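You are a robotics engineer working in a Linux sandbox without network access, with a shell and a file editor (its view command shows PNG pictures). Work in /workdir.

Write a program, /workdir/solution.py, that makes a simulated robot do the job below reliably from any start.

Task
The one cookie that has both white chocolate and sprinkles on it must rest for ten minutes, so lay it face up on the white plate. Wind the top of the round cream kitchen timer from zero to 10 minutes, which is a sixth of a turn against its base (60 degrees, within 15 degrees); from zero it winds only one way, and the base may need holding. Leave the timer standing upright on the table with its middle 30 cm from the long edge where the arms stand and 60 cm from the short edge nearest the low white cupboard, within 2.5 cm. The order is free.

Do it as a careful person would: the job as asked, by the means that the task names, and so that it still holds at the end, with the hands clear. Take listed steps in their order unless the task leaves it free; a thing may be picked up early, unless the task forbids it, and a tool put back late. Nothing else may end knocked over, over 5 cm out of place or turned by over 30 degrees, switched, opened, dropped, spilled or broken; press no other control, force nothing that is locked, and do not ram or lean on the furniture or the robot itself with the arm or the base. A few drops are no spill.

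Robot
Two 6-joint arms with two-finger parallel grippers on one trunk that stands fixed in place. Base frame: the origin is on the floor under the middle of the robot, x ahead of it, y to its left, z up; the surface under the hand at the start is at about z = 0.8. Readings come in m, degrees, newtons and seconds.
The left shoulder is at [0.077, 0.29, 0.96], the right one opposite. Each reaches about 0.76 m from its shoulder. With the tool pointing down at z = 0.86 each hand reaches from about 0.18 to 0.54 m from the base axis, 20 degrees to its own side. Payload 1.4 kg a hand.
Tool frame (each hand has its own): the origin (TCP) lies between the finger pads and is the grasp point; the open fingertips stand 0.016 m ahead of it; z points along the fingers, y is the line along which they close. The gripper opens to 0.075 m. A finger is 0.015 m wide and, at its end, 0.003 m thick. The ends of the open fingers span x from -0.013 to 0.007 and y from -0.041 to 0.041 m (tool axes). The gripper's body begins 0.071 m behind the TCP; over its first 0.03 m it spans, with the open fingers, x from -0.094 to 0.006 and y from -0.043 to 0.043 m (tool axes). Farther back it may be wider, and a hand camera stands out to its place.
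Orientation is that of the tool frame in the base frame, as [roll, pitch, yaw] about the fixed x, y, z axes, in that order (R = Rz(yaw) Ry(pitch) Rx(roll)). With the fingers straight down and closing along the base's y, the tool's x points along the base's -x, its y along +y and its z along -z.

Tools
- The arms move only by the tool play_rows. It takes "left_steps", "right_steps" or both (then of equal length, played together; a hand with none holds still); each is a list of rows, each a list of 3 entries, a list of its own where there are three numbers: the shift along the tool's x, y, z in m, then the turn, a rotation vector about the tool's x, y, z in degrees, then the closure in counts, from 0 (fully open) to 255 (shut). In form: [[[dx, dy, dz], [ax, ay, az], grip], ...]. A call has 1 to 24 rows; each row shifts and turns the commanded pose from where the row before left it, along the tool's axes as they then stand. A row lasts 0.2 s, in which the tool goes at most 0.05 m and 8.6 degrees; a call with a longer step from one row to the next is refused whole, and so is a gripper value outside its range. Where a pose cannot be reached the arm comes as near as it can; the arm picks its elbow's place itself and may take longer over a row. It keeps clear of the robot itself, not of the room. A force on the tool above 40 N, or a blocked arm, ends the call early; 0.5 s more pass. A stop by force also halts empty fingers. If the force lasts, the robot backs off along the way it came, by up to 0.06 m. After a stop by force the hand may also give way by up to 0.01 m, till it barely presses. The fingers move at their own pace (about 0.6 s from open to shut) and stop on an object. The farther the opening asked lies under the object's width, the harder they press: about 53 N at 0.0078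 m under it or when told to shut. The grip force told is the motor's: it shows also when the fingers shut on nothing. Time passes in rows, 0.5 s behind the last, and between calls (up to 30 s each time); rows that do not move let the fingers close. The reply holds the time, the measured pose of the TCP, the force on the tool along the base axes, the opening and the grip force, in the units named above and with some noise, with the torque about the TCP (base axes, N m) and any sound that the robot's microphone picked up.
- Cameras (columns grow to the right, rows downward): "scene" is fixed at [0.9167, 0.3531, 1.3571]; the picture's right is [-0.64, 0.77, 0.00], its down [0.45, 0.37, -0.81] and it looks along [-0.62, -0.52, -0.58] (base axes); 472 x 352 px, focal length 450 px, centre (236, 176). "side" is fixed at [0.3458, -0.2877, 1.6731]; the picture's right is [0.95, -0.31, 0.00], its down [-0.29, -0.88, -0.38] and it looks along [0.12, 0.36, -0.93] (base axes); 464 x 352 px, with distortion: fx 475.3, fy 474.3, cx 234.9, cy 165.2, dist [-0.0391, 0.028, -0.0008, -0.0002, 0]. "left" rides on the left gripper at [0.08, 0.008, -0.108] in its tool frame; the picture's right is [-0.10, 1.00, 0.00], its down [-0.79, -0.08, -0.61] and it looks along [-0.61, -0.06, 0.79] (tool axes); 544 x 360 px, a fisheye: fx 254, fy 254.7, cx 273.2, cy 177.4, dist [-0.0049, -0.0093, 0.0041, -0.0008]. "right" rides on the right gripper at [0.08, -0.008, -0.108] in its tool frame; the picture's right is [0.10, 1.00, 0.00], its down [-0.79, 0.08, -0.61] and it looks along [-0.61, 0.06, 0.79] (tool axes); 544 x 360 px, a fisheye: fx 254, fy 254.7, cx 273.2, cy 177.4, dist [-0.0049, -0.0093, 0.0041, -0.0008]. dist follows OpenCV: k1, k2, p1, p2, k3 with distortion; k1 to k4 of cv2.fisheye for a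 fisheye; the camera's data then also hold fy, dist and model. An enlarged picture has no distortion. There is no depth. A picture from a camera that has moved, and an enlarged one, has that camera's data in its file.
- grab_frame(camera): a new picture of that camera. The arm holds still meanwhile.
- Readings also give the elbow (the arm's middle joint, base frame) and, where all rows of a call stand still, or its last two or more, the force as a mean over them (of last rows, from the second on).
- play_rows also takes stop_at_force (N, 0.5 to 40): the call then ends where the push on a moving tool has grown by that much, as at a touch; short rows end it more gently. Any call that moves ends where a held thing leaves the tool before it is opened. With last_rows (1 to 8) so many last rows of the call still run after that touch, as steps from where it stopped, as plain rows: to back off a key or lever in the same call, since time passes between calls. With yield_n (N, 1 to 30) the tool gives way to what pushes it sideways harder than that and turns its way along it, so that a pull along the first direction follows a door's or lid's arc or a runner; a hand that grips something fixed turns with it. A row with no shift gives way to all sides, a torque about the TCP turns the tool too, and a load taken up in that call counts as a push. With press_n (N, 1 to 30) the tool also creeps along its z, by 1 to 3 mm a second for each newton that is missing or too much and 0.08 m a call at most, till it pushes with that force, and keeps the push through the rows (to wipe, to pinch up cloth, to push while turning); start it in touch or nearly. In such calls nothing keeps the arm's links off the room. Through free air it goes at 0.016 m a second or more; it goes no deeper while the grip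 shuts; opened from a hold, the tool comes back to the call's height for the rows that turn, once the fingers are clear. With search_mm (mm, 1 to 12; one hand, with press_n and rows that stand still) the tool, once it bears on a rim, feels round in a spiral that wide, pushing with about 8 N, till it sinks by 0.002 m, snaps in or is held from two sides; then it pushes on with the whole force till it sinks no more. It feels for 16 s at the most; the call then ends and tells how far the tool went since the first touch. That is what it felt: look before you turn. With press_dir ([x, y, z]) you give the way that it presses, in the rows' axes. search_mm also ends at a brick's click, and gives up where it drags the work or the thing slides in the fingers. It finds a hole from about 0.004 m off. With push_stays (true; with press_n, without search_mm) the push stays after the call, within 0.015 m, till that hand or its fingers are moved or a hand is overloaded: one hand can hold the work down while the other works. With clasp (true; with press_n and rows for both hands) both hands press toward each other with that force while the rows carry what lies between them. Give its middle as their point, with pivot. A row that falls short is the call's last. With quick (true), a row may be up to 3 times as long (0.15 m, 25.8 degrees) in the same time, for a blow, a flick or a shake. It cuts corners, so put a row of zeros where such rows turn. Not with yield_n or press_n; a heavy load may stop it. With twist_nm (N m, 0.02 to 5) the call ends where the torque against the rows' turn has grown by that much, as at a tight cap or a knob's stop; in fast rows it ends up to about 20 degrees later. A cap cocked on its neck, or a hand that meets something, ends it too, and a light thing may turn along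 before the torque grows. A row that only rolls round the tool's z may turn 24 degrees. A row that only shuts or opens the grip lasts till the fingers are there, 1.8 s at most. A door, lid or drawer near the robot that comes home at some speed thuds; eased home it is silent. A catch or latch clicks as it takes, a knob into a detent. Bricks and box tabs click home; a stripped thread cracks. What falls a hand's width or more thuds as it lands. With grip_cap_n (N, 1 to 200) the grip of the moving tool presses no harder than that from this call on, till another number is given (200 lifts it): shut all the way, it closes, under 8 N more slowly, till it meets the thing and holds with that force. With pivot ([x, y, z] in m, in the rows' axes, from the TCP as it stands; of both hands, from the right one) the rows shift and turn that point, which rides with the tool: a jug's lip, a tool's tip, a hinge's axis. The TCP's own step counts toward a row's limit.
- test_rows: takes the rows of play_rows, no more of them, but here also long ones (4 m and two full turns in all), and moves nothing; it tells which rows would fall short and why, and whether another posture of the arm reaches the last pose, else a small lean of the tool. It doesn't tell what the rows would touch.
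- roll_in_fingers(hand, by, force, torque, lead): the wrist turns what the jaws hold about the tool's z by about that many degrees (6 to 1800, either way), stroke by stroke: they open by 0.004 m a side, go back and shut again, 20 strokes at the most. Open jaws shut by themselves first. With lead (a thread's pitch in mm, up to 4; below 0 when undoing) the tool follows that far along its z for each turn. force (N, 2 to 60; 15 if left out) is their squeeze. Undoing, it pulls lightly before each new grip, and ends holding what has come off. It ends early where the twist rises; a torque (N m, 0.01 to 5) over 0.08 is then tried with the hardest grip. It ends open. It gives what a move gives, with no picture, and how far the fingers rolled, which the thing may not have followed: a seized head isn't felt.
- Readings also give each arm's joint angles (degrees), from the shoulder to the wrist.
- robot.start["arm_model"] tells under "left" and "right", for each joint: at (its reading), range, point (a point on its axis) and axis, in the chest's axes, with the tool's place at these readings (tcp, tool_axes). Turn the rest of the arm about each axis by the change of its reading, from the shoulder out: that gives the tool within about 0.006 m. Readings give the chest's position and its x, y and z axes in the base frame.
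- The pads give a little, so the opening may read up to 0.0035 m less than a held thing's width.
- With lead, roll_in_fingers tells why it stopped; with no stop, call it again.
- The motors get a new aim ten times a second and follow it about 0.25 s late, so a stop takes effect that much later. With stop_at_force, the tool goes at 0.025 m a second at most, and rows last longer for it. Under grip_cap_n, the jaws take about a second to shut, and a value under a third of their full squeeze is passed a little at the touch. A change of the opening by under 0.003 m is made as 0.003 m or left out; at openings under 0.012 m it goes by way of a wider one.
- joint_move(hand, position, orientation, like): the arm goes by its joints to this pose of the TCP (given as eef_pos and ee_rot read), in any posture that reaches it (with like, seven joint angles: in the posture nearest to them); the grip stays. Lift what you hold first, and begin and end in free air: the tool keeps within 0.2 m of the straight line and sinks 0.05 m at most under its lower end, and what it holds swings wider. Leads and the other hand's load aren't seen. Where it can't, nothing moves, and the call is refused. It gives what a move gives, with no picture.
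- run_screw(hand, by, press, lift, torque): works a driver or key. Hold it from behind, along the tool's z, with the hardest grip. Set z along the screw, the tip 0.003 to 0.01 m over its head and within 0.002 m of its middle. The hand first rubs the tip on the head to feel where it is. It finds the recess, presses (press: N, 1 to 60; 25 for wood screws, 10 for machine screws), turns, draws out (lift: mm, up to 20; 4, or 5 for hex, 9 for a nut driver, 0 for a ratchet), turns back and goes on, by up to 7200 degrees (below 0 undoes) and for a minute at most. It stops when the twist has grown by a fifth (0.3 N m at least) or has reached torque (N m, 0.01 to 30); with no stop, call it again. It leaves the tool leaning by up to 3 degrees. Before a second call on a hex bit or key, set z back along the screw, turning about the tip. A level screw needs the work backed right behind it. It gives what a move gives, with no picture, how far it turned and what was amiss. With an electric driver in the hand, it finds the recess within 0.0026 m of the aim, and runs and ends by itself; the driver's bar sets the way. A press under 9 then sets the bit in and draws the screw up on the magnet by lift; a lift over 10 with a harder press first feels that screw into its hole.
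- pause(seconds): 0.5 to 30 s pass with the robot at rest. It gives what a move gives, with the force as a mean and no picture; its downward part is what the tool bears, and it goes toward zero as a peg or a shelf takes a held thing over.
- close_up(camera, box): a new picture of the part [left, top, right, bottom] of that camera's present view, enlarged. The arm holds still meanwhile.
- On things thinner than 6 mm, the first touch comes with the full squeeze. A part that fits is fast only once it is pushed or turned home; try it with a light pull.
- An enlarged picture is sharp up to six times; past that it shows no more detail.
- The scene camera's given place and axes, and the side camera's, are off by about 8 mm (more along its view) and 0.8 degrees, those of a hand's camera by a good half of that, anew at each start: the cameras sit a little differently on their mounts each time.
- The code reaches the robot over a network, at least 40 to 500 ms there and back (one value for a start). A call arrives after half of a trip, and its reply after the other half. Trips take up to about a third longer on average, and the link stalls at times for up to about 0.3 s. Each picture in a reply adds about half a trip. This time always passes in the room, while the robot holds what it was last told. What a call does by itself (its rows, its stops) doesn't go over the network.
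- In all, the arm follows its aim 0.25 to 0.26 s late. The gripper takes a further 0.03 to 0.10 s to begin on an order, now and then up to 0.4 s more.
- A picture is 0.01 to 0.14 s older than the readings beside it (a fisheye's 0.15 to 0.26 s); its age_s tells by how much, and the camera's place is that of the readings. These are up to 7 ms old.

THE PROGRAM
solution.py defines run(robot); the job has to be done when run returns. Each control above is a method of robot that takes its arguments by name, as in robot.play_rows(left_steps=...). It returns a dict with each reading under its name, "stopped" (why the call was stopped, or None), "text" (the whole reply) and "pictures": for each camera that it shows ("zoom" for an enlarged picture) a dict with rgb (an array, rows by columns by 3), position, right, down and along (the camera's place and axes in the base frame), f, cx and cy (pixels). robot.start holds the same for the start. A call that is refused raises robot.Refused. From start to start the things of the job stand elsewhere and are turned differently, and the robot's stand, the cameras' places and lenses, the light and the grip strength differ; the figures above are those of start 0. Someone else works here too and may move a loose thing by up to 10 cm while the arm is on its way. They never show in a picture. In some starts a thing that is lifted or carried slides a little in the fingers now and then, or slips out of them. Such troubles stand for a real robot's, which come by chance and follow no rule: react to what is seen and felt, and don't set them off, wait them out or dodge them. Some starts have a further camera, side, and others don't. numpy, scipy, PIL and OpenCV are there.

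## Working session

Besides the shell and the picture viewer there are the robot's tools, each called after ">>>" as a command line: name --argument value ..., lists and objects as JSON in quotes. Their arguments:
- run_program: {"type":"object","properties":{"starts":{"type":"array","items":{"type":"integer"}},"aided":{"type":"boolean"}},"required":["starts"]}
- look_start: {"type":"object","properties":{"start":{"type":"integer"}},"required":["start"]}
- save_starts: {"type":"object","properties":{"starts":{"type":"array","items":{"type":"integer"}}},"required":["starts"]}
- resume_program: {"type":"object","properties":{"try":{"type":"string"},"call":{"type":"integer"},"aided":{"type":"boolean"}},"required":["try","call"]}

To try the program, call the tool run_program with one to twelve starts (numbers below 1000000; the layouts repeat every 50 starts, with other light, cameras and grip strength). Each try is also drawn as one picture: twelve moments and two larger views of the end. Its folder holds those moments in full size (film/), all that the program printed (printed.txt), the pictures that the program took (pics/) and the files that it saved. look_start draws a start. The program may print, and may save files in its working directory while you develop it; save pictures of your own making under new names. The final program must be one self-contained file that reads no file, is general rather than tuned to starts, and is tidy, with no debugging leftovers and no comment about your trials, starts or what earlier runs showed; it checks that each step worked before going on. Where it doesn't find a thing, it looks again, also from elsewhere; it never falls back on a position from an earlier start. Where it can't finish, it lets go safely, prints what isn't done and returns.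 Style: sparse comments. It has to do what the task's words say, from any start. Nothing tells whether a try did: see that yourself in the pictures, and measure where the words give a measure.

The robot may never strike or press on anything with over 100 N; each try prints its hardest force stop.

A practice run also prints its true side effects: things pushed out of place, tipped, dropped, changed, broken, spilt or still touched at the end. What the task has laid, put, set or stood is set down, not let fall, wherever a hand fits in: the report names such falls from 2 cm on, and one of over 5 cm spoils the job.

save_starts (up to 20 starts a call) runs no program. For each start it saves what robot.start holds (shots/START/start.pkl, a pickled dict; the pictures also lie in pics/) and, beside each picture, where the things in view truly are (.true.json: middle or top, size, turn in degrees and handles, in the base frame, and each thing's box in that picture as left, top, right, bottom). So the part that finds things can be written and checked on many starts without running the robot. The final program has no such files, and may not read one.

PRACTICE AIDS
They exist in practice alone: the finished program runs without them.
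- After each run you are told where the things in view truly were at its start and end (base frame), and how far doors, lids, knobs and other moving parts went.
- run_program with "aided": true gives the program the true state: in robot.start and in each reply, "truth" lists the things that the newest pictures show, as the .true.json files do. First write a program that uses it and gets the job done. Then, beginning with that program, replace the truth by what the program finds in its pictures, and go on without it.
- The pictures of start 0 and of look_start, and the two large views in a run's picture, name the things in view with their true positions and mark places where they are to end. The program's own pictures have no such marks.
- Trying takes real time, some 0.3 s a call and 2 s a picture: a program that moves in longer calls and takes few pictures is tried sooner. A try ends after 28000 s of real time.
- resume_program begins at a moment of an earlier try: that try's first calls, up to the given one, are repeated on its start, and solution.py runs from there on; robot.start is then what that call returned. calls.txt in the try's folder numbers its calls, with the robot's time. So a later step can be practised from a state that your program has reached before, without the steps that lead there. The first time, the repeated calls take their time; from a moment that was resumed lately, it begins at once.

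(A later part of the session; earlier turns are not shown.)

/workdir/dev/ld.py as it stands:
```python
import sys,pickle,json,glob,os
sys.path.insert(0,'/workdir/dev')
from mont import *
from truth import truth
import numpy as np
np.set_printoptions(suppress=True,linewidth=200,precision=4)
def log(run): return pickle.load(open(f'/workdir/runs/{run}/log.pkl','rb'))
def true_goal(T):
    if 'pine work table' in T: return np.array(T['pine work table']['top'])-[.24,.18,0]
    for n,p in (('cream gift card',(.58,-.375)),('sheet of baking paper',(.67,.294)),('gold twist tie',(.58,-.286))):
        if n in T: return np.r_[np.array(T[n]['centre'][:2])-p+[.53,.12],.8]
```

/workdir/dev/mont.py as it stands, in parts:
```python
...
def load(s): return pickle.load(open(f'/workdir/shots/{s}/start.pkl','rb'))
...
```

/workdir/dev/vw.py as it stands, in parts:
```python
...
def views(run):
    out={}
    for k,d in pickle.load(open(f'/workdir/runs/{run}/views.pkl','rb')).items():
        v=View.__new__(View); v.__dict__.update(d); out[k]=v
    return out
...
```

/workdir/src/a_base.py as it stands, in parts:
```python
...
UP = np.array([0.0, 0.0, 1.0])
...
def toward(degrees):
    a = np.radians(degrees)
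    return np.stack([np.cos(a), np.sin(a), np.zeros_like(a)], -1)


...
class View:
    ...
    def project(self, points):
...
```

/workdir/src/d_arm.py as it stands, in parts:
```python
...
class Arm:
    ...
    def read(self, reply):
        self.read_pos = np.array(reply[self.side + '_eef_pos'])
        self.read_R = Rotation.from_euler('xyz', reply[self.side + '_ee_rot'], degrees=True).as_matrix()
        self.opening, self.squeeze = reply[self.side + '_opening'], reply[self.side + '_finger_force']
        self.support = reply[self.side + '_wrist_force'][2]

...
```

>>> run_program --starts '[163,324,314,317,169,276,287,215,252,225,257,310]'

```text
start 163: the program ran to its end; ended at 362 s after 203 calls; force stops 0; side effects: none; picture: runs/083_start163/film.png
truly, at the start (base frame, m): sprinkled dipped cookie middle [0.513, -0.055, 0.804], turned 15.0 degrees; side plate middle [0.659, -0.156, 0.81], turned -86.0 degrees; dial middle [0.562, 0.053, 0.848], turned to 0.0 degrees (shut 0.0, open 355.0); kitchen timer middle [0.562, 0.053, 0.817], turned 149.0 degrees; pine work table top [0.77, 0.3, 0.8], turned -90.0 degrees; bent silver twist tie middle [0.427, -0.337, 0.801]; gold twist tie middle [0.58, -0.286, 0.801]; pink twist tie middle [0.58, -0.307, 0.801]; small steel spoon middle [0.656, 0.174, 0.805], turned -102.0 degrees; small glass bowl of sprinkles middle [0.613, 0.327, 0.815], turned -90.0 degrees; cream gift card middle [0.58, -0.375, 0.8], turned -4.0 degrees; near right dipped cookie middle [0.665, 0.26, 0.804], turned -90.0 degrees; sheet of baking paper middle [0.67, 0.294, 0.8], its own corners [[0.527, 0.373, 0.8], [0.528, 0.214, 0.8], [0.813, 0.215, 0.8], [0.812, 0.374, 0.8]], 100% lying open
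truly, at the end (base frame, m): sprinkled dipped cookie middle [0.663, -0.153, 0.81], turned 31.0 degrees; side plate middle [0.659, -0.156, 0.81], turned -86.0 degrees; dial middle [0.535, 0.114, 0.848], turned to 62.6 degrees (shut 0.0, open 355.0); kitchen timer middle [0.535, 0.114, 0.817], turned -166.0 degrees; pine work table top [0.77, 0.3, 0.8], turned -90.0 degrees; bent silver twist tie middle [0.427, -0.337, 0.801]; cream gift card middle [0.58, -0.375, 0.8], turned -4.0 degrees; pink twist tie middle [0.58, -0.307, 0.801]; gold twist tie middle [0.58, -0.286, 0.801]; stirring spoon middle [0.525, 0.63, 0.807], turned -82.0 degrees; pen middle [0.6, -0.45, 0.805], turned -2.0 degrees; small glass bowl of sprinkles middle [0.613, 0.327, 0.815], turned -90.0 degrees
truly, parts that move: dial turns from 0 (shut) to 355 (open) degrees: 0 at the start, 0 to 64.6 on the way, 62.6 at the end
Looking again: the cookie is no longer where it was.
Done.

start 324: the program ran to its end; ended at 365 s after 178 calls; force stops 0; side effects: none; picture: runs/083_start324/film.png
truly, at the start (base frame, m): sprinkled dipped cookie middle [0.402, 0.049, 0.804], turned -154.0 degrees; side plate middle [0.573, -0.037, 0.81], turned -77.0 degrees; dial middle [0.552, 0.128, 0.848], turned to 0.0 degrees (shut 0.0, open 355.0); kitchen timer middle [0.552, 0.128, 0.817], turned 54.0 degrees; pine work table top [0.72, 0.4, 0.8], turned -90.0 degrees; bent silver twist tie middle [0.377, -0.237, 0.801]; gold twist tie middle [0.53, -0.186, 0.801]; pink twist tie middle [0.53, -0.207, 0.801]; cream gift card middle [0.53, -0.275, 0.8], turned -4.0 degrees
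truly, at the end (base frame, m): sprinkled dipped cookie middle [0.566, -0.042, 0.81], turned -161.0 degrees; side plate middle [0.573, -0.037, 0.81], turned -77.0 degrees; dial middle [0.482, 0.223, 0.848], turned to 61.6 degrees (shut 0.0, open 355.0); kitchen timer middle [0.482, 0.223, 0.817], turned -38.0 degrees; pine work table top [0.72, 0.4, 0.8], turned -90.0 degrees; bent silver twist tie middle [0.377, -0.237, 0.801]; pen middle [0.55, -0.35, 0.805], turned -2.0 degrees; small glass bowl of sprinkles middle [0.563, 0.427, 0.815], turned -90.0 degrees; cream gift card middle [0.53, -0.275, 0.8], turned -4.0 degrees; pink twist tie middle [0.53, -0.207, 0.801]; gold twist tie middle [0.53, -0.186, 0.801]; near right dipped cookie middle [0.615, 0.36, 0.804], turned -90.0 degrees; small steel spoon middle [0.606, 0.274, 0.805], turned -102.0 degrees
truly, parts that move: dial turns from 0 (shut) to 355 (open) degrees: 0 at the start, 0 to 64.3 on the way, 61.6 at the end
Done.

start 314: the program ran to its end; ended at 300 s after 153 calls; force stops 0; side effects: none; picture: runs/083_start314/film.png
truly, at the start (base frame, m): sprinkled dipped cookie middle [0.421, 0.056, 0.804], turned 59.0 degrees; side plate middle [0.605, 0.003, 0.81], turned 86.0 degrees; dial middle [0.726, 0.143, 0.848], turned to 0.0 degrees (shut 0.0, open 355.0); kitchen timer middle [0.726, 0.143, 0.817], turned 9.0 degrees; pine work table top [0.82, 0.4, 0.8], turned -90.0 degrees; bent silver twist tie middle [0.477, -0.237, 0.801]; small steel spoon middle [0.706, 0.274, 0.805], turned -102.0 degrees; small glass bowl of sprinkles middle [0.663, 0.427, 0.815], turned -90.0 degrees; gold twist tie middle [0.63, -0.186, 0.801]; pink twist tie middle [0.63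, -0.206, 0.801]
truly, at the end (base frame, m): sprinkled dipped cookie middle [0.608, 0.011, 0.81], turned 52.0 degrees; side plate middle [0.605, 0.003, 0.81], turned 86.0 degrees; dial middle [0.734, 0.062, 0.848], turned to 0.0 degrees (shut 0.0, open 355.0); kitchen timer middle [0.734, 0.062, 0.817], turned 10.0 degrees; pine work table top [0.82, 0.4, 0.8], turned -90.0 degrees; bent silver twist tie middle [0.477, -0.237, 0.801]
truly, parts that move: dial turns from 0 (shut) to 355 (open) degrees: 0 at the start, 0 to 0 on the way, 0 at the end
Looking again: the timer is no longer where it was.
Looking again: the timer cannot be reached from this side.
Cannot stand the timer at its place now: the timer is out of reach.
Cannot stand the timer at its place now: the timer is out of reach.
Cannot wind the timer now: the timer is out of reach.
Not done: stand the timer at its place, wind the timer.

start 317: the program ran to its end; ended at 363 s after 219 calls; force stops 0; side effects: none; picture: runs/083_start317/film.png
truly, at the start (base frame, m): sprinkled dipped cookie middle [0.336, 0.053, 0.804], turned -148.0 degrees; side plate middle [0.585, -0.065, 0.81], turned 173.0 degrees; dial middle [0.627, 0.097, 0.848], turned to 0.0 degrees (shut 0.0, open 355.0); kitchen timer middle [0.627, 0.097, 0.817], turned -95.0 degrees; pine work table top [0.72, 0.4, 0.8], turned -90.0 degrees; bent silver twist tie middle [0.377, -0.237, 0.801]; gold twist tie middle [0.53, -0.186, 0.801]; pink twist tie middle [0.53, -0.207, 0.801]; small steel spoon middle [0.606, 0.274, 0.805], turned -102.0 degrees; cream gift card middle [0.53, -0.275, 0.8], turned -4.0 degrees; small glass bowl of sprinkles middle [0.563, 0.427, 0.815], turned -90.0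 degrees; near right dipped cookie middle [0.615, 0.36, 0.804], turned -90.0 degrees; pen middle [0.55, -0.35, 0.805], turned -2.0 degrees; sheet of baking paper middle [0.62, 0.394, 0.8], its own corners [[0.477, 0.473, 0.8], [0.478, 0.314, 0.8], [0.763, 0.315, 0.8], [0.762, 0.474, 0.8]], 100% lying open
truly, at the end (base frame, m): sprinkled dipped cookie middle [0.588, -0.066, 0.81], turned -156.0 degrees; side plate middle [0.585, -0.065, 0.81], turned 173.0 degrees; dial middle [0.486, 0.221, 0.848], turned to 61.9 degrees (shut 0.0, open 355.0); kitchen timer middle [0.486, 0.221, 0.817], turned -84.0 degrees; pine work table top [0.72, 0.4, 0.8], turned -90.0 degrees; bent silver twist tie middle [0.377, -0.237, 0.801]; pen middle [0.55, -0.35, 0.805], turned -2.0 degrees; cream gift card middle [0.53, -0.275, 0.8], turned -4.0 degrees; small glass bowl of sprinkles middle [0.563, 0.427, 0.815], turned -90.0 degrees; pink twist tie middle [0.53, -0.207, 0.801]; gold twist tie middle [0.53, -0.186, 0.801]; near right dipped cookie middle [0.615, 0.36, 0.804], turned -90.0 degrees; small steel spoon middle [0.606, 0.274, 0.805], turned -102.0 degrees; sheet of baking paper middle [0.62, 0.394, 0.8], its own corners [[0.477, 0.473, 0.8], [0.478, 0.314, 0.8], [0.763, 0.315, 0.8], [0.762, 0.474, 0.8]], 100% lying open
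truly, parts that move: dial turns from 0 (shut) to 355 (open) degrees: 0 at the start, 0 to 64 on the way, 61.9 at the end
Done.

start 169: the program ran to its end; ended at 405 s after 194 calls; force stops 0; side effects: none; picture: runs/083_start169/film.png
truly, at the start (base frame, m): sprinkled dipped cookie middle [0.326, -0.095, 0.804], turned -168.0 degrees; side plate middle [0.544, -0.16, 0.81], turned 164.0 degrees; dial middle [0.624, 0.043, 0.848], turned to 0.0 degrees (shut 0.0, open 355.0); kitchen timer middle [0.624, 0.043, 0.817], turned -57.0 degrees; pine work table top [0.72, 0.3, 0.8], turned -90.0 degrees; bent silver twist tie middle [0.377, -0.337, 0.801]; gold twist tie middle [0.53, -0.286, 0.801]; pink twist tie middle [0.53, -0.307, 0.801]; small steel spoon middle [0.606, 0.174, 0.805], turned -102.0 degrees; small glass bowl of sprinkles middle [0.563, 0.327, 0.815], turned -90.0 degrees; near right dipped cookie middle [0.615, 0.26, 0.804], turned -90.0 degrees; cream gift card middle [0.53, -0.375, 0.8], turned -4.0 degrees; sheet of baking paper middle [0.62, 0.294, 0.8], its own corners [[0.477, 0.373, 0.8], [0.478, 0.214, 0.8], [0.763, 0.215, 0.8], [0.762, 0.374, 0.8]], 100% lying open; far right dipped cookie middle [0.68, 0.251, 0.804], turned -90.0 degrees; pen middle [0.55, -0.45, 0.805], turned -2.0 degrees
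truly, at the end (base frame, m): sprinkled dipped cookie middle [0.543, -0.161, 0.81], turned -166.0 degrees; side plate middle [0.544, -0.16, 0.81], turned 164.0 degrees; dial middle [0.486, 0.12, 0.848], turned to 62.4 degrees (shut 0.0, open 355.0); kitchen timer middle [0.486, 0.12, 0.817], turned -66.0 degrees; pine work table top [0.72, 0.3, 0.8], turned -90.0 degrees; bent silver twist tie middle [0.377, -0.337, 0.801]; cream gift card middle [0.53, -0.375, 0.8], turned -4.0 degrees; pink twist tie middle [0.53, -0.307, 0.801]; gold twist tie middle [0.53, -0.286, 0.801]; pen middle [0.55, -0.45, 0.805], turned -2.0 degrees; stirring spoon middle [0.475, 0.63, 0.807], turned -82.0 degrees; small glass bowl of sprinkles middle [0.563, 0.327, 0.815], turned -90.0 degrees
truly, parts that move: dial turns from 0 (shut) to 355 (open) degrees: 0 at the start, 0 to 65 on the way, 62.4 at the end
Looking again: the cookie is no longer where it was.
Done.

start 276: the program ran to its end; ended at 287 s after 184 calls; force stops 0; side effects: none; picture: runs/083_start276/film.png
truly, at the start (base frame, m): sprinkled dipped cookie middle [0.48, -0.165, 0.804], turned -20.0 degrees; side plate middle [0.689, -0.172, 0.81], turned 19.0 degrees; dial middle [0.583, -0.006, 0.848], turned to 0.0 degrees (shut 0.0, open 355.0); kitchen timer middle [0.583, -0.006, 0.817], turned -166.0 degrees; pine work table top [0.82, 0.3, 0.8], turned -90.0 degrees; bent silver twist tie middle [0.477, -0.337, 0.801]; cream gift card middle [0.63, -0.375, 0.8], turned -4.0 degrees; pen middle [0.65, -0.45, 0.805], turned -2.0 degrees
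truly, at the end (base frame, m): sprinkled dipped cookie middle [0.697, -0.168, 0.81], turned -26.0 degrees; side plate middle [0.689, -0.172, 0.81], turned 20.0 degrees; dial middle [0.589, 0.119, 0.848], turned to 62.4 degrees (shut 0.0, open 355.0); kitchen timer middle [0.589, 0.119, 0.817], turned -155.0 degrees; pine work table top [0.82, 0.3, 0.8], turned -90.0 degrees; bent silver twist tie middle [0.477, -0.337, 0.801]; cream gift card middle [0.63, -0.375, 0.8], turned -4.0 degrees; pink twist tie middle [0.63, -0.307, 0.801]
truly, parts that move: dial turns from 0 (shut) to 355 (open) degrees: 0 at the start, 0 to 64.3 on the way, 62.4 at the end; peg jaw turns from 0 (shut) to 14 (open) degrees: -0 at the start, -0 to -0 on the way, -0 at the end
Done.

start 287: the program ran to its end; ended at 498 s after 342 calls; force stops 0; side effects: none; picture: runs/083_start287/film.png
truly, at the start (base frame, m): sprinkled dipped cookie middle [0.39, 0.012, 0.804], turned -166.0 degrees; side plate middle [0.594, -0.085, 0.81], turned 92.0 degrees; dial middle [0.584, 0.126, 0.848], turned to 0.0 degrees (shut 0.0, open 355.0); kitchen timer middle [0.584, 0.126, 0.817], turned 83.0 degrees; pine work table top [0.77, 0.35, 0.8], turned -90.0 degrees; bent silver twist tie middle [0.427, -0.287, 0.801]; gold twist tie middle [0.58, -0.236, 0.801]; pink twist tie middle [0.58, -0.257, 0.801]; cream gift card middle [0.58, -0.325, 0.8], turned -4.0 degrees; pen middle [0.6, -0.4, 0.805], turned -2.0 degrees; small steel spoon middle [0.656, 0.224, 0.805], turned -102.0 degrees; small glass bowl of sprinkles middle [0.613, 0.377, 0.815], turned -90.0 degrees
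truly, at the end (base frame, m): sprinkled dipped cookie middle [0.605, -0.073, 0.81], turned 172.0 degrees; side plate middle [0.594, -0.085, 0.81], turned 92.0 degrees; dial middle [0.529, 0.167, 0.848], turned to 62.6 degrees (shut 0.0, open 355.0); kitchen timer middle [0.529, 0.167, 0.817], turned 173.0 degrees; pine work table top [0.77, 0.35, 0.8], turned -90.0 degrees; bent silver twist tie middle [0.427, -0.287, 0.801]; cream gift card middle [0.58, -0.325, 0.8], turned -4.0 degrees; pen middle [0.6, -0.4, 0.805], turned -2.0 degrees; pink twist tie middle [0.58, -0.257, 0.801]; gold twist tie middle [0.58, -0.236, 0.801]; small glass bowl of sprinkles middle [0.613, 0.377, 0.815], turned -90.0 degrees; stirring spoon middle [0.525, 0.68, 0.807], turned -82.0 degrees
truly, parts that move: dial turns from 0 (shut) to 355 (open) degrees: 0 at the start, 0 to 64.5 on the way, 62.6 at the end
Looking again: the timer is no longer where it was.
Looking again: the fingers did not close on the cookie.
Looking again: the cookie has come loose in the fingers.
Done.

start 215: the program ran to its end; ended at 341 s after 222 calls; force stops 0; side effects: none; picture: runs/083_start215/film.png
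truly, at the start (base frame, m): sprinkled dipped cookie middle [0.452, 0.041, 0.804], turned 116.0 degrees; side plate middle [0.621, -0.141, 0.81], turned 87.0 degrees; dial middle [0.55, 0.033, 0.848], turned to 0.0 degrees (shut 0.0, open 355.0); kitchen timer middle [0.55, 0.033, 0.817], turned 52.0 degrees; pine work table top [0.82, 0.35, 0.8], turned -90.0 degrees; bent silver twist tie middle [0.477, -0.287, 0.801]; gold twist tie middle [0.63, -0.236, 0.801]; pink twist tie middle [0.63, -0.257, 0.801]; cream gift card middle [0.63, -0.325, 0.8], turned -4.0 degrees
truly, at the end (base frame, m): sprinkled dipped cookie middle [0.625, -0.141, 0.81], turned 101.0 degrees; side plate middle [0.621, -0.141, 0.81], turned 87.0 degrees; dial middle [0.575, 0.168, 0.848], turned to 60.0 degrees (shut 0.0, open 355.0); kitchen timer middle [0.575, 0.168, 0.817], turned -28.0 degrees; pine work table top [0.82, 0.35, 0.8], turned -90.0 degrees; bent silver twist tie middle [0.477, -0.287, 0.801]
truly, parts that move: dial turns from 0 (shut) to 355 (open) degrees: 0 at the start, 0 to 62.3 on the way, 60 at the end
Looking again: the timer is no longer where it was.
Done.

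start 252: the program ran to its end; ended at 431 s after 260 calls; force stops 0; side effects: none; picture: runs/083_start252/film.png
truly, at the start (base frame, m): sprinkled dipped cookie middle [0.415, 0.008, 0.804], turned 77.0 degrees; side plate middle [0.487, -0.178, 0.81], turned 167.0 degrees; dial middle [0.566, 0.016, 0.848], turned to 0.0 degrees (shut 0.0, open 355.0); kitchen timer middle [0.566, 0.016, 0.817], turned 98.0 degrees; pine work table top [0.72, 0.3, 0.8], turned -90.0 degrees; bent silver twist tie middle [0.377, -0.337, 0.801]; small steel spoon middle [0.606, 0.174, 0.805], turned -102.0 degrees; small glass bowl of sprinkles middle [0.563, 0.327, 0.815], turned -90.0 degrees; gold twist tie middle [0.53, -0.286, 0.801]; near right dipped cookie middle [0.615, 0.26, 0.804], turned -90.0 degrees; pink twist tie middle [0.53, -0.307, 0.801]; sheet of baking paper middle [0.62, 0.294, 0.8], its own corners [[0.477, 0.373, 0.8], [0.478, 0.214, 0.8], [0.763, 0.215, 0.8], [0.762, 0.374, 0.8]], 100% lying open; far right dipped cookie middle [0.68, 0.251, 0.804], turned -90.0 degrees; cream gift card middle [0.53, -0.375, 0.8], turned -4.0 degrees
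truly, at the end (base frame, m): sprinkled dipped cookie middle [0.48, -0.184, 0.81], turned 72.0 degrees; side plate middle [0.487, -0.178, 0.81], turned 167.0 degrees; dial middle [0.481, 0.116, 0.848], turned to 63.1 degrees (shut 0.0, open 355.0); kitchen timer middle [0.481, 0.116, 0.817], turned -162.0 degrees; pine work table top [0.72, 0.3, 0.8], turned -90.0 degrees; bent silver twist tie middle [0.377, -0.337, 0.801]; cream gift card middle [0.53, -0.375, 0.8], turned -4.0 degrees; pink twist tie middle [0.53, -0.307, 0.801]; gold twist tie middle [0.53, -0.286, 0.801]; pen middle [0.55, -0.45, 0.805], turned -2.0 degrees; stirring spoon middle [0.475, 0.63, 0.807], turned -82.0 degrees; small glass bowl of sprinkles middle [0.563, 0.327, 0.815], turned -90.0 degrees
truly, parts that move: dial turns from 0 (shut) to 355 (open) degrees: 0 at the start, 0 to 64.8 on the way, 63.1 at the end
Looking again: the timer is no longer where it was.
Done.

start 225: the program ran to its end; ended at 321 s after 216 calls; force stops 0; side effects: none; picture: runs/083_start225/film.png
truly, at the start (base frame, m): sprinkled dipped cookie middle [0.418, -0.081, 0.804], turned 142.0 degrees; side plate middle [0.661, -0.129, 0.81], turned 83.0 degrees; dial middle [0.574, 0.025, 0.848], turned to 0.0 degrees (shut 0.0, open 355.0); kitchen timer middle [0.574, 0.025, 0.817], turned 58.0 degrees; pine work table top [0.82, 0.35, 0.8], turned -90.0 degrees; bent silver twist tie middle [0.477, -0.287, 0.801]; gold twist tie middle [0.63, -0.236, 0.801]; pink twist tie middle [0.63, -0.257, 0.801]; cream gift card middle [0.63, -0.325, 0.8], turned -4.0 degrees
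truly, at the end (base frame, m): sprinkled dipped cookie middle [0.663, -0.123, 0.81], turned 135.0 degrees; side plate middle [0.661, -0.129, 0.81], turned 83.0 degrees; dial middle [0.585, 0.173, 0.848], turned to 60.7 degrees (shut 0.0, open 355.0); kitchen timer middle [0.585, 0.173, 0.817], turned -30.0 degrees; pine work table top [0.82, 0.35, 0.8], turned -90.0 degrees; bent silver twist tie middle [0.477, -0.287, 0.801]
truly, parts that move: dial turns from 0 (shut) to 355 (open) degrees: 0 at the start, 0 to 62.7 on the way, 60.7 at the end
Done.

start 257: the program ran to its end; ended at 341 s after 220 calls; force stops 0; side effects: none; picture: runs/083_start257/film.png
truly, at the start (base frame, m): sprinkled dipped cookie middle [0.378, -0.089, 0.804], turned 174.0 degrees; side plate middle [0.625, -0.053, 0.81], turned -64.0 degrees; dial middle [0.679, 0.124, 0.848], turned to 0.0 degrees (shut 0.0, open 355.0); kitchen timer middle [0.679, 0.124, 0.817], turned 145.0 degrees; pine work table top [0.77, 0.4, 0.8], turned -90.0 degrees; bent silver twist tie middle [0.427, -0.237, 0.801]; pen middle [0.6, -0.35, 0.805], turned -2.0 degrees; cream gift card middle [0.58, -0.275, 0.8], turned -4.0 degrees; pink twist tie middle [0.58, -0.207, 0.801]; gold twist tie middle [0.58, -0.186, 0.801]; small steel spoon middle [0.656, 0.274, 0.805], turned -102.0 degrees
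truly, at the end (base frame, m): sprinkled dipped cookie middle [0.627, -0.05, 0.81], turned 165.0 degrees; side plate middle [0.625, -0.053, 0.81], turned -64.0 degrees; dial middle [0.527, 0.211, 0.848], turned to 62.9 degrees (shut 0.0, open 355.0); kitchen timer middle [0.527, 0.211, 0.817], turned -160.0 degrees; pine work table top [0.77, 0.4, 0.8], turned -90.0 degrees; bent silver twist tie middle [0.427, -0.237, 0.801]; cream gift card middle [0.58, -0.275, 0.8], turned -4.0 degrees; pen middle [0.6, -0.35, 0.805], turned -2.0 degrees; small glass bowl of sprinkles middle [0.613, 0.427, 0.815], turned -90.0 degrees; pink twist tie middle [0.58, -0.207, 0.801]; gold twist tie middle [0.58, -0.186, 0.801]
truly, parts that move: dial turns from 0 (shut) to 355 (open) degrees: 0 at the start, 0 to 64.6 on the way, 62.9 at the end
Done.

start 310: the program ran to its end; ended at 288 s after 191 calls; force stops 0; side effects: none; picture: runs/083_start310/film.png
truly, at the start (base frame, m): sprinkled dipped cookie middle [0.33, -0.052, 0.804], turned 93.0 degrees; side plate middle [0.588, -0.115, 0.81], turned 165.0 degrees; dial middle [0.439, -0.004, 0.848], turned to 0.0 degrees (shut 0.0, open 355.0); kitchen timer middle [0.439, -0.004, 0.817], turned 176.0 degrees; pine work table top [0.72, 0.35, 0.8], turned -90.0 degrees; bent silver twist tie middle [0.377, -0.287, 0.801]; gold twist tie middle [0.53, -0.236, 0.801]; pink twist tie middle [0.53, -0.257, 0.801]; cream gift card middle [0.53, -0.325, 0.8], turned -4.0 degrees; pen middle [0.55, -0.4, 0.805], turned -2.0 degrees; small steel spoon middle [0.606, 0.224, 0.805], turned -102.0 degrees
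truly, at the end (base frame, m): sprinkled dipped cookie middle [0.584, -0.113, 0.81], turned 80.0 degrees; side plate middle [0.588, -0.115, 0.81], turned 166.0 degrees; dial middle [0.484, 0.171, 0.848], turned to 63.5 degrees (shut 0.0, open 355.0); kitchen timer middle [0.484, 0.171, 0.817], turned -152.0 degrees; pine work table top [0.72, 0.35, 0.8], turned -90.0 degrees; bent silver twist tie middle [0.377, -0.287, 0.801]; cream gift card middle [0.53, -0.325, 0.8], turned -4.0 degrees; pen middle [0.55, -0.4, 0.805], turned -2.0 degrees; small glass bowl of sprinkles middle [0.563, 0.377, 0.815], turned -90.0 degrees; pink twist tie middle [0.53, -0.257, 0.801]; gold twist tie middle [0.53, -0.236, 0.801]; stirring spoon middle [0.475, 0.68, 0.807], turned -82.0 degrees; near right dipped cookie middle [0.615, 0.31, 0.804], turned -90.0 degrees; sheet of baking paper middle [0.62, 0.344, 0.8], its own corners [[0.477, 0.423, 0.8], [0.478, 0.264, 0.8], [0.763, 0.265, 0.8], [0.762, 0.424, 0.8]], 100% lying open; small steel spoon middle [0.606, 0.224, 0.805], turned -102.0 degrees
truly, parts that move: dial turns from 0 (shut) to 355 (open) degrees: 0 at the start, 0 to 65.1 on the way, 63.5 at the end
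Done.
```

```bash
cd /workdir && sed -n 1,400p runs/083_start314/trace.txt | grep -v "fit_timer\|find_plate\|cookie\|park(" | cut -c1-185 | awk '/carry_timer/{c++} c>=1 && c<=2' | grep -v "0.015, 6)" | head -50; grep "survey" runs/083_start314/trace.txt; python -c "
import pickle
s=pickle.load(open('runs/083_start314/log.pkl','rb'))[0][2]; print(s['chest position'], s['arm_model']['left'])"
```

```text
 27  33.9 carry_timer() !! Setback('the timer is no longer where it was')
 27  33.9   take_timer(W(left c1.6 [732.4, 136.1, 843.0] h-4 t62)) !! Setback('the timer is no longer where it was')
 27  33.9     glide(left, [658.9, 140.9, 896.9], R(h-3.7 t62.0 r0.0))
 36  90.3     meet_timer(left) !! Setback('the timer is no longer where it was')
 36  90.3       look(left) -> V8 err [-7.1, -4.5, 17.6] rest [-5.5, 4.1, -6.6] n4
 38  91.7       sight_timer(V8, [732.4, 136.1, 800.0])
 39  91.7   move(left, [626.1, 143.3, 910.0], R(h-3.9 t61.8 r0.2), 0.020) @ ([630.9, 141.9, 903.1] R(h-4.2 t62.1 r0.4)) o74.9/0.0 f[5.5, -0.8, -2.5]
 40  97.8   move(left, [210.0, 380.0, 970.0], R(h0.0 t0.0 r0.0)) @ ([209.9, 378.2, 975.9] R(h0.4 t0.5 r-0.2)) o74.9/0.1 f[1.7, -0.4, 1.6]
 41 101.3 find_things()
 42 101.3   find_timer(V10) -> [739.3, 55.2, 800.0]
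 42 101.3     sight_timer(V10, [732.4, 136.1, 800.0])
 43 101.3     sight_timer(V10, [747.8, 43.2, 800.0]) -> ([739.3, 55.2, 800.8] V12)
 45 101.3 carry_timer() !! Setback('the timer cannot be reached from this side')
 45 101.3   take_timer(W(left c6.6 [731.7, 57.9, 843.0] h-20 t62)) !! Setback('the timer cannot be reached from this side')
 45 101.3     glide(left, [662.5, 82.9, 896.9], R(h-19.8 t62.0 r-0.0))
 55 129.5     meet_timer(left) -> ([739.3, 56.3, 802.3] V14)
 55 129.5       look(left) -> V13 err [-6.6, -5.0, 19.0] rest [-5.5, 4.1, -6.6] n4
 57 130.9       sight_timer(V13, [739.3, 55.2, 800.0]) -> ([739.3, 56.3, 802.3] V14)
 58 130.9     settle(left, [690.3, 72.8, 866.6], R(h-19.8 t62.0 r-0.0))
 58 130.9       move(left, [690.3, 72.8, 866.6], R(h-19.8 t62.0 r-0.0)) @ ([691.0, 71.5, 867.7] R(h-19.8 t62.2 r0.1)) o74.9/0.1 f[-8.8, 4.7, 0.4]
 59 137.8     meet_timer(left) -> ([743.3, 53.5, 802.2] V16)
 59 137.8       look(left) -> V15 err [-4.1, -7.3, 18.7] rest [-5.5, 3.0, -8.9] n4
 61 139.3       sight_timer(V15, [739.3, 55.2, 800.0]) -> ([743.3, 53.5, 802.2] V16)
 62 139.3     settle(left, [723.2, 61.0, 854.9], R(h-19.8 t62.0 r-0.0))
 62 139.3       move(left, [723.2, 61.0, 854.9], R(h-19.8 t62.0 r-0.0)) @ ([724.9, 59.0, 851.5] R(h-19.9 t62.0 r0.1)) o74.9/0.1 f[-5.7, 2.4, 0.8]
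 63 145.8       move(left, [723.2, 61.0, 854.9], R(h-19.8 t62.0 r-0.0)) @ ([726.4, 59.1, 855.3] R(h-19.9 t62.7 r0.1)) o74.9/0.0 f[7.5, -3.1, -0.9]
 64 147.2       move(left, [723.2, 61.0, 854.9], R(h-19.8 t62.0 r-0.0)) @ ([719.2, 61.8, 849.0] R(h-19.9 t60.8 r0.0)) o74.9/0.1 f[-5.6, 2.6, -1.3]
 65 148.7       move(left, [723.2, 61.0, 854.9], R(h-19.8 t62.0 r-0.0)) @ ([725.9, 60.3, 858.3] R(h-20.0 t62.4 r-0.1)) o74.9/0.1 f[5.4, -2.2, -1.2]
 66 150.2     meet_timer(left) -> ([762.8, 49.4, 803.3] V18)
 66 150.2       look(left) -> V17 err [-1.4, -8.3, 18.0] rest [-9.5, 4.7, -11.1] n4
 68 151.6       sight_timer(V17, [739.3, 55.2, 800.0]) -> ([762.8, 49.4, 803.3] V18)
 69 151.6   move(left, [676.5, 75.4, 910.0], R(h-19.9 t61.3 r-0.0), 0.020) @ ([676.6, 76.6, 918.7] R(h-19.9 t62.9 r-0.0)) o74.9/0.2 f[-6.6, 2.5, -2.7]
 70 157.6   move(left, [210.0, 380.0, 970.0], R(h0.0 t0.0 r0.0)) @ ([207.7, 376.3, 967.9] R(h0.2 t1.3 r-0.5)) o74.9/0.1 f[1.8, -1.1, -1.0]
 71 161.5 find_things()
 72 161.5   find_timer(V19) -> [739.2, 55.1, 800.0]
 72 161.5     sight_timer(V19, [739.3, 55.2, 800.0]) -> ([739.2, 55.1, 800.9] V20)
  3   4.2 survey() goal [586.9, 215.9, 800.0] offs [[-0.7, -4.0, 4.7, -6.1, 0.9, -0.5], [-0.6, 2.1, -3.2, 3.3, -0.1, -2.0]]
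[-0.0, 0.0002, 0.9601] {'at': [13.09, 8.96, 0.0, 92.26, 79.2, 90.44, 13.04], 'range': [[-148.0, 173.0], [-88.0, 118.0], [0.0, 0.0], [2.0, 175.0], [-88.0, 88.0], [2.0, 178.0], [-118.0, 118.0]], 'point': [[0.06, 0.3, -0.0409], [0.0795, 0.2954, 0.0], [0.0795, 0.2954, 0.0], [0.1195, 0.2861, 0.2608], [0.365, 0.2291, 0.272], [0.4029, 0.2203, 0.1977], [0.3642, 0.2295, 0.1627]], 'axis': [[0.0, 0.0, -1.0], [0.2265, 0.974, 0.0], [0.0, 0.0, 0.0], [0.2265, 0.974, 0.0], [0.2265, 0.974, 0.0], [0.974, -0.2265, -0.0074], [0.0055, -0.0091, 0.9999]], 'slides': [False, False, False, False, False, False, False], 'tcp': [0.3195, 0.2307, 0.0319], 'tool_axes': [[-1.0, 0.0009, 0.0055], [0.0009, 1.0, 0.0091], [-0.0055, 0.0091, -0.9999]]}
```

```bash
cd /workdir && awk '/lay_cookie/{c++} c>=1' runs/083_start287/trace.txt | grep "take_cookie\|pinch\|fingers(\|touch_down\|sight_cookie\|settle" | sed 's/@ (\[\([^]]*\)\].*) o/@\1 o/; s/ f\[.*//; s/  */ /g' | awk '/fingers/{printf "%s ", $NF; next} {print; }' | cut -c1-420 | head -50
```

```text
cookie') 102 181.2 sight_cookie(V25, [380.0, 6.5, 800.0], 0.180) -> [379.0, 11.5, 800.0]
103 181.2 settle(right, [372.4, 7.1, 838.4], R(h33.8 t30.0 r0.0))
106 187.1 sight_cookie(V26, [380.0, 6.5, 800.0], 0.100) -> [378.0, 10.5, 800.0]
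107 187.1 touch_down(right, [372.4, 7.1, 816.4], R(h33.8 t30.0 r0.0))
118 201.6 sight_cookie(V27, [380.0, 6.5, 800.0], 0.100) -> [379.0, 12.5, 800.0]
119 201.6 pinch(right, 0.058, 0.047)
o66.0/0.2 o62.0/0.3 o59.0/0.0 o64.8/0.0 o60.8/0.2 o57.8/0.1 o63.6/0.0 o59.6/0.0 o56.6/0.0 o62.4/0.0 o58.4/0.1 o55.6/0.8 o61.6/0.1 o57.4/0.1 o54.8/1.9 o60.8/0.1 o56.8/0.0 o54.0/1.9 o61.0/0.1 o56.0/0.0 o53.0/0.0 o58.8/0.1 o54.8/0.1 o52.0/0.4 o58.0/0.1 o54.0/0.3 o51.0/0.3 o57.0/0.2 o53.0/0.1 o50.0/0.4 o56.0/0.0 o52.0/0.0 o49.2/0.4 o55.2/0.1 o51.2/0.1 o48.0/0.1 156 243.9 touch_down(right, [373.8, 10.2, 800.0], R(h33.9 t3
o74.8/0.0 165 254.4 sight_cookie(V28, [380.0, 6.5, 800.0], 0.220) -> [390.0, 23.5, 800.0]
166 254.4 take_cookie(W(right c0.2 [390.0, 23.5, 800.0] h64 t34)) -> [388.0, 24.4, 800.0]
175 272.8 sight_cookie(V30, [390.0, 23.5, 800.0], 0.180) -> [389.0, 26.5, 800.0]
176 272.8 settle(right, [385.2, 18.6, 838.1], R(h64.4 t34.0 r0.0))
179 278.6 sight_cookie(V31, [390.0, 23.5, 800.0], 0.100) -> [389.0, 27.5, 800.0]
180 278.6 touch_down(right, [385.2, 18.6, 816.1], R(h64.4 t34.0 r0.0))
191 292.9 sight_cookie(V32, [390.0, 23.5, 800.0], 0.100) -> [389.0, 30.5, 800.0]
192 292.9 pinch(right, 0.058, 0.047)
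o66.0/0.0 o62.0/0.2 o58.8/0.1 o64.8/0.1 o60.8/0.0 o58.0/0.1 o63.8/0.0 o59.8/0.1 o56.8/0.1 o62.8/0.0 o58.8/0.1 o55.8/0.9 o62.8/0.1 o57.8/0.0 o55.4/3.4 207 310.3 settle(right, [385.2, 18.6, 849.1], R(h64.4 t34.0 r0.0))
210 314.8 touch_down(right, [385.4, 19.1, 800.0], R(h64.5 t33.9 r-0.2))
o74.8/0.1 231 339.9 sight_cookie(V33, [390.0, 23.5, 800.0], 0.220) -> [399.0, 43.5, 800.0]
232 339.9 take_cookie(W(right c0.1 [399.0, 43.5, 800.0] h35 t30)) -> [396.3, 47.3, 800.0]
242 357.8 sight_cookie(V35, [399.0, 43.5, 800.0], 0.180) -> [398.0, 48.5, 800.0]
243 357.8 settle(right, [391.4, 43.8, 838.4], R(h35.4 t30.0 r0.0))
246 363.7 sight_cookie(V36, [399.0, 43.5, 800.0], 0.100) -> [397.0, 48.5, 800.0]
247 363.7 touch_down(right, [391.4, 43.8, 816.4], R(h35.4 t30.0 r0.0))
258 377.9 sight_cookie(V37, [399.0, 43.5, 800.0], 0.100) -> [398.0, 48.5, 800.0]
259 377.9 pinch(right, 0.058, 0.047)
o65.6/0.0 o61.6/0.0 o58.8/0.0 o64.6/0.1 o60.6/0.1 o57.6/0.2 o64.4/0.2 o60.4/0.1 o57.6/0.0 o63.2/0.1 o59.2/0.1 o56.2/0.0 o62.2/0.1 o58.2/0.1 o55.4/1.1 o61.2/0.1 o57.2/0.0 o54.8/3.0 277 398.6 settle(right, [391.4, 43.8, 849.4], R(h35.4 t30.0 r0.0))
284 407.9 touch_down(right, [583.7, -87.7, 821.4], R(h22.1 t30.0 r0.0))
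o64.8/0.0 299 425.8 sight_cookie(V39, [589.3, -85.4, 805.0], 0.220) -> [597.3, -74.4, 805.0]
316 451.1 settle(left, [486.6, 155.4, 871.4], R(h13.8 t22.0 r0.0))
320 457.0 settle(left, [520.5, 163.7, 859.7], R(h13.8 t22.0 r0.0))
325 463.7 settle(left, [520.5, 163.7, 859.7], R(h13.8 t22.0 r0.0))
o61.0/40.1 o75.0/0.1 341 493.4 sight_cookie(V51, [597.3, -74.4, 805.0], 0.220) -> [597.3, -74.4, 805.0]
```

```bash
cd /workdir && sed -n '/^def timer_outline\|^def fit_timer/,/^def zero_likeness/p' src/c_find.py; grep -n "TIMER_" src/c_find.py | head; python - <<'EOF'
exec(open('/workdir/dev/vw.py').read())
V=views('083_start314')
ims=[]
for k,foot in ((14,[739.3,56.3,802.3]),(16,[743.3,53.5,802.2]),(18,[762.8,49.4,803.3])):
    v=V[k]; im=v.rgb.copy()
    for f,c in ((foot,(255,0,0)),([739.3,55.2,802],(0,200,0))):
        for h,r in ((0,.031),(.035,.031),(.057,.027)):
            P=np.array(f)/1000+UP*h+toward(np.arange(0,360,6))*r
            for p in v.project(P): cv2.circle(im,tuple(int(x) for x in p),1,c,-1)
    ims.append(cv2.resize(im,(400,400))); print(k,v.rgb.shape,v.pos)
row2=[cv2.resize(V[k].rgb,(400,265)) for k in (13,15,17)]
cv2.imwrite('view/t314.png',np.vstack([np.hstack(ims),np.hstack(row2)])[...,::-1])
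EOF
grep "fit_timer" runs/083_start314/trace.txt | cut -c1-150
```

```text
def fit_timer(view, guess, height_doubt):
    """Lays the printed scale on the picture. Gives the likeness and the middle of the timer's foot."""
    marks = ink(view, guess)
    angles = azimuth(view.pos - guess) + np.arange(-52, 53)

    def strip(foot, play=0):
        return unroll(view, marks, foot, angles, SCALE_TOP - 0.0005 * (np.arange(-play, 40 + play) + 0.5))

    def cost(foot):
        return 0.01 * ((foot[2] - TABLE_Z) / height_doubt) ** 2 - slide(SCALE, strip(foot)).max()

    def polish(foot):
        ray = unit(foot + UP * 0.04 - view.pos)
        foot = min((foot + ray * k for k in np.arange(-0.07, 0.07, 0.003)), key=cost)
        simplex = foot + np.array([0 * UP, ray * 0.003, across * 0.002, UP * 0.0005])
        options = dict(initial_simplex=simplex, xatol=2e-4, fatol=1e-3)
        foot = minimize(cost, foot, method='Nelder-Mead', options=options).x
        return np.minimum(slide(SCALE, strip(foot)), slide(upright(SCALE), upright(strip(foot)))).max(), foot

    across, play, trials = unit(np.cross(guess - view.pos, UP)), 56, []
    for side in np.arange(-0.014, 0.0141, 0.002):
        tall = strip(guess + across * side, play)
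        scores = np.array([slide(SCALE, tall[k:k + 40]).max() for k in range(2 * play + 1)])
        for _ in range(2):
            k = scores.argmax()
            trials.append((scores[k], guess + across * side + UP * 0.0005 * (play - k)))
            scores[max(k - 12, 0):k + 12] = 0
    trials.sort(key=lambda trial: -trial[0])
    return max((polish(foot) for _, foot in trials[:4]), key=lambda fit: fit[0])


def zero_likeness(view, foot):
107:TIMER_RADIUS = 0.031
122:    return view.sample(foot + TIMER_RADIUS * toward(angles) + UP * heights[:, None, None], image)[0]
14 (544, 544, 3) [0.5485 0.1319 0.8798]
16 (544, 544, 3) [0.578  0.119  0.8483]
18 (544, 544, 3) [0.6115 0.1085 0.8323]
 26  33.9       fit_timer(V7, [733.3, 138.5, 800.0], 0.002) -> (0.768 [732.4, 136.1, 801.1])
 39  91.7         fit_timer(V9, [732.4, 136.1, 800.0], 0.008) -> (0.052 [818.1, 118.1, 807.0])
 43 101.3       fit_timer(V11, [732.4, 136.1, 800.0], 0.002) -> (0.196 [711.9, 152.1, 799.9])
 44 101.3       fit_timer(V12, [747.8, 43.2, 800.0], 0.002) -> (0.770 [739.3, 55.2, 800.8])
 58 130.9         fit_timer(V14, [739.3, 55.2, 800.0], 0.008) -> (0.803 [739.3, 56.3, 802.3])
 62 139.3         fit_timer(V16, [739.3, 55.2, 800.0], 0.008) -> (0.789 [743.3, 53.5, 802.2])
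 69 151.6         fit_timer(V18, [739.3, 55.2, 800.0], 0.008) -> (0.774 [762.8, 49.4, 803.3])
 73 161.5       fit_timer(V20, [739.3, 55.2, 800.0], 0.002) -> (0.780 [739.2, 55.1, 800.9])
 76 161.5       fit_timer(V22, [739.2, 55.1, 800.0], 0.002) -> (0.779 [739.3, 55.1, 800.9])
147 279.0       fit_timer(V27, [739.3, 55.1, 800.0], 0.002) -> (0.777 [739.2, 55.1, 800.8])
150 279.0       fit_timer(V29, [739.2, 55.1, 800.0], 0.002) -> (0.778 [739.2, 55.2, 800.7])
153 279.0       fit_timer(V31, [739.2, 55.2, 800.0], 0.002) -> (0.778 [739.2, 55.1, 800.8])
```

View /workdir/view/t314.png

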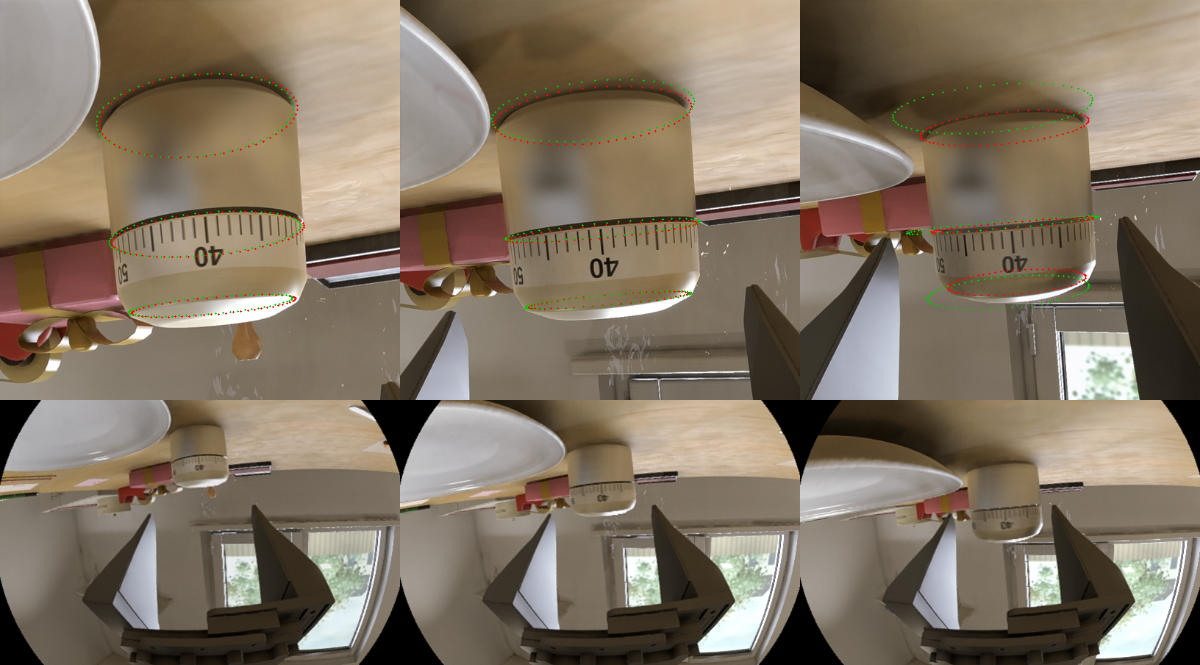

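```bash
cd /workdir && python - <<'EOF'
exec(open('/workdir/dev/vw.py').read())
L=log('083_start314')
for k in range(53,71):
    n,kw,r=L[k]
    if 'left_eef_pos' in r: print(k,n,r['time_s'],r['left_eef_pos'],r['left_ee_rot'],r['left_joint angles'],r['left_wrist_force'],r['left_wrist_torque'])
    else:
        for c,p in r['pictures'].items(): print(k,n,c,np.round(p['position'],4),p.get('age_s'),kw)
EOF
```

```text
53 play_rows 127.8 [0.6254, 0.117, 0.8916] [-179.8, 50.7, 163.8] [18.2, 42.0, 0.0, 79.9, 7.5, 91.4, 1.3] [1.5, -0.3, 0.5] [0.0, 0.13, -0.03]
54 play_rows 129.5 [0.6684, 0.0892, 0.8783] [178.6, 55.9, 160.8] [19.5, 52.0, 0.0, 68.5, 3.6, 91.7, 0.2] [-10.4, 4.7, -0.1] [-0.04, 0.03, -0.01]
55 pause 130.9 [0.6686, 0.0891, 0.8789] [178.6, 56.0, 160.8] [19.5, 52.0, 0.0, 68.5, 3.6, 91.6, 0.2] [-5.5, 2.1, 1.6] [-0.02, 0.07, 0.02]
56 grab_frame left [0.5442 0.1393 0.8738] 0.243 {'camera': 'left'}
57 close_up zoom [0.5443 0.1392 0.8738] 0.222 {'camera': 'left', 'box': [202, 14, 337, 149]}
58 play_rows 137.8 [0.6951, 0.0788, 0.849] [178.3, 56.7, 160.4] [19.6, 61.8, 0.0, 57.3, 4.2, 91.7, 0.0] [-8.8, 4.7, 0.4] [-0.01, 0.07, 0.01]
59 pause 139.3 [0.6951, 0.0786, 0.849] [178.3, 56.7, 160.4] [19.6, 61.9, 0.0, 57.2, 4.2, 91.7, 0.0] [-7.1, 2.6, 0.8] [-0.01, 0.06, 0.04]
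60 grab_frame left [0.5712 0.1288 0.8425] 0.237 {'camera': 'left'}
61 close_up zoom [0.5712 0.1288 0.8425] 0.226 {'camera': 'left', 'box': [192, 31, 356, 195]}
62 play_rows 145.8 [0.7269, 0.0672, 0.8334] [178.3, 56.5, 160.3] [19.6, 78.2, 0.0, 28.1, 17.2, 91.7, 0.0] [-5.7, 2.4, 0.8] [-0.04, 0.02, 0.05]
63 play_rows 147.2 [0.7287, 0.0672, 0.837] [178.3, 57.2, 160.3] [19.6, 77.9, 0.0, 28.4, 16.5, 91.7, 0.0] [7.5, -3.1, -0.9] [-0.04, 0.01, 0.06]
64 play_rows 148.7 [0.7216, 0.0698, 0.8313] [178.4, 55.3, 160.4] [19.5, 76.2, 0.0, 31.9, 16.6, 91.5, 0.0] [-5.6, 2.6, -1.3] [-0.05, -0.03, 0.05]
65 play_rows 150.2 [0.7281, 0.0684, 0.8401] [178.6, 56.9, 160.4] [19.5, 77.7, 0.0, 27.8, 17.5, 91.4, -0.1] [5.4, -2.2, -1.2] [0.0, 0.03, 0.03]
66 pause 151.6 [0.7262, 0.0689, 0.8319] [178.5, 55.8, 160.4] [19.5, 79.0, 0.0, 26.3, 18.9, 91.4, -0.1] [8.8, -3.8, -1.8] [0.03, 0.1, 0.02]
67 grab_frame left [0.6022 0.1193 0.8273] 0.224 {'camera': 'left'}
68 close_up zoom [0.6021 0.1193 0.8274] 0.224 {'camera': 'left', 'box': [170, 39, 375, 244]}
69 play_rows 157.6 [0.707, 0.077, 0.9055] [178.5, 57.4, 160.4] [19.3, 62.3, 0.0, 43.8, 16.5, 91.3, -0.1] [-6.6, 2.5, -2.7] [-0.06, -0.09, 0.02]
70 play_rows 161.5 [0.2372, 0.3699, 0.9963] [-179.1, -6.8, -179.3] [-16.9, -2.5, 0.0, 104.9, 84.4, 91.0, -16.2] [1.8, -1.1, -1.0] [-0.01, -0.03, 0.08]
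```

```bash
cd /workdir && grep -m2 "find_plate" runs/083_start314/trace.txt; python - <<'EOF'
exec(open('/workdir/dev/vw.py').read())
V=views('083_start314')
ims=[]
for k,d in ((13,[0,-1.1,-2.3]),(15,[-4,1.7,-2.2]),(17,[-23.5,5.8,-3.3])):
    v=V[k]; im=cv2.resize(v.rgb,None,fx=2,fy=2)
    for off,c in ((np.zeros(3),(0,200,0)),(np.array(d)/1000,(255,0,0))):
        P=np.array([.6114,-.004,.82])+toward(np.arange(0,360,2))*.085-off
        for p in v.project(P): cv2.circle(im,tuple(int(2*x) for x in p),1,c,-1)
    ims.append(im[:330])
cv2.imwrite('view/t314.png',np.vstack(ims)[...,::-1])
EOF
python - <<'EOF'
import glob,re,pickle,numpy as np
rows=[]
for f in sorted(glob.glob('/workdir/runs/05[5-7]*/trace.txt')+glob.glob('/workdir/runs/0[6-9]*/trace.txt')):
    L=open(f).read().split('\n')
    for i,l in enumerate(L):
        m=re.search(r'take_timer\(W\((\w+) c[\d.]+ \[([-\d., ]+)\] h(-?\d+) t(\d+)',l)
        if m and int(m[4])>=50:
            E=[];j=i+1
            while j<len(L) and len(E)<3 and 'take_timer' not in L[j] and 'park' not in L[j]:
                k=re.search(r'sight_timer\(V\d+, \[([-\d., ]+)\]\) -> \(\[([-\d., ]+)\]',L[j])
                if k: E.append(np.round(np.array(eval(k[2]))-eval(k[1])).astype(int).tolist())
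                j+=1
            s=np.array(eval(m[2])); rows.append((round(float(np.hypot(s[0]-60,abs(s[1]*(1 if m[1]=='left' else -1)-300)))),f.split('/')[-2],m[1],m[4],E))
for r in sorted(rows)[-22:]: print(r)
EOF
```

```text
 25  33.9   find_plate(V6) -> [609.5, 1.0, 800.0]
 42 101.3   find_plate(V10) -> [609.5, 1.0, 800.0]
(640, '056_start72', 'left', '50', [[-2, 1, 2], [-2, 0, 1], [-2, 1, 1]])
(642, '069_start122', 'left', '50', [])
(642, '076_start157', 'left', '50', [[0, 2, 0], [0, 1, 0], [0, 1, 0]])
(645, '055_start57', 'left', '50', [[-2, 2, 1], [-2, 2, 1], [-2, 1, 1]])
(645, '068_start107', 'left', '50', [[-2, 0, 1], [-2, 1, 0], [-2, 0, 1]])
(645, '083_start257', 'left', '50', [[-1, 4, 1], [-1, 4, 1], [0, 4, 0]])
(646, '069_start129', 'left', '50', [[1, 2, 0], [-1, 1, 1], [-1, 2, 0]])
(648, '056_start79', 'left', '50', [[0, 1, 0], [-1, 1, 0], [-1, 1, 0]])
(661, '068_start104', 'left', '58', [[0, 0, 1], [0, 1, 0], [0, 1, 0]])
(661, '076_start154', 'left', '54', [[0, 1, 0], [1, 1, 0], [0, 0, 0]])
(663, '055_start54', 'left', '58', [[-2, 1, 1], [-2, 1, 0], [-2, 1, 0]])
(664, '055_start68', 'left', '54', [[-2, 0, 1], [-1, 0, 1], [-1, 0, 1]])
(664, '068_start118', 'left', '54', [])
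(681, '055_start64', 'left', '62', [[10, 8, 16], [3, 2, 2], [6, -2, 1]])
(691, '063_start105', 'left', '62', [[-2, 1, 1], [-1, 0, 1], [-1, 1, 0]])
(692, '076_start155', 'left', '62', [[-2, 1, 1], [-1, 0, 1], [-1, 1, 1]])
(692, '076_start164', 'left', '62', [[0, 1, 0], [1, 1, 0], [0, 0, 0]])
(692, '083_start314', 'left', '62', [])
(693, '068_start114', 'left', '62', [[6, 0, 16], [-2, 1, 0], [5, -3, 2]])
(703, '069_start122', 'right', '62', [[-2, -1, 1], [0, 0, -1], [-1, -1, 0]])
(707, '071_start139', 'left', '62', [[-3, 4, 1], [0, 0, 0], [-1, 1, 0]])
(714, '083_start314', 'left', '62', [[0, 1, 2], [4, -2, 2], [24, -6, 3]])
```

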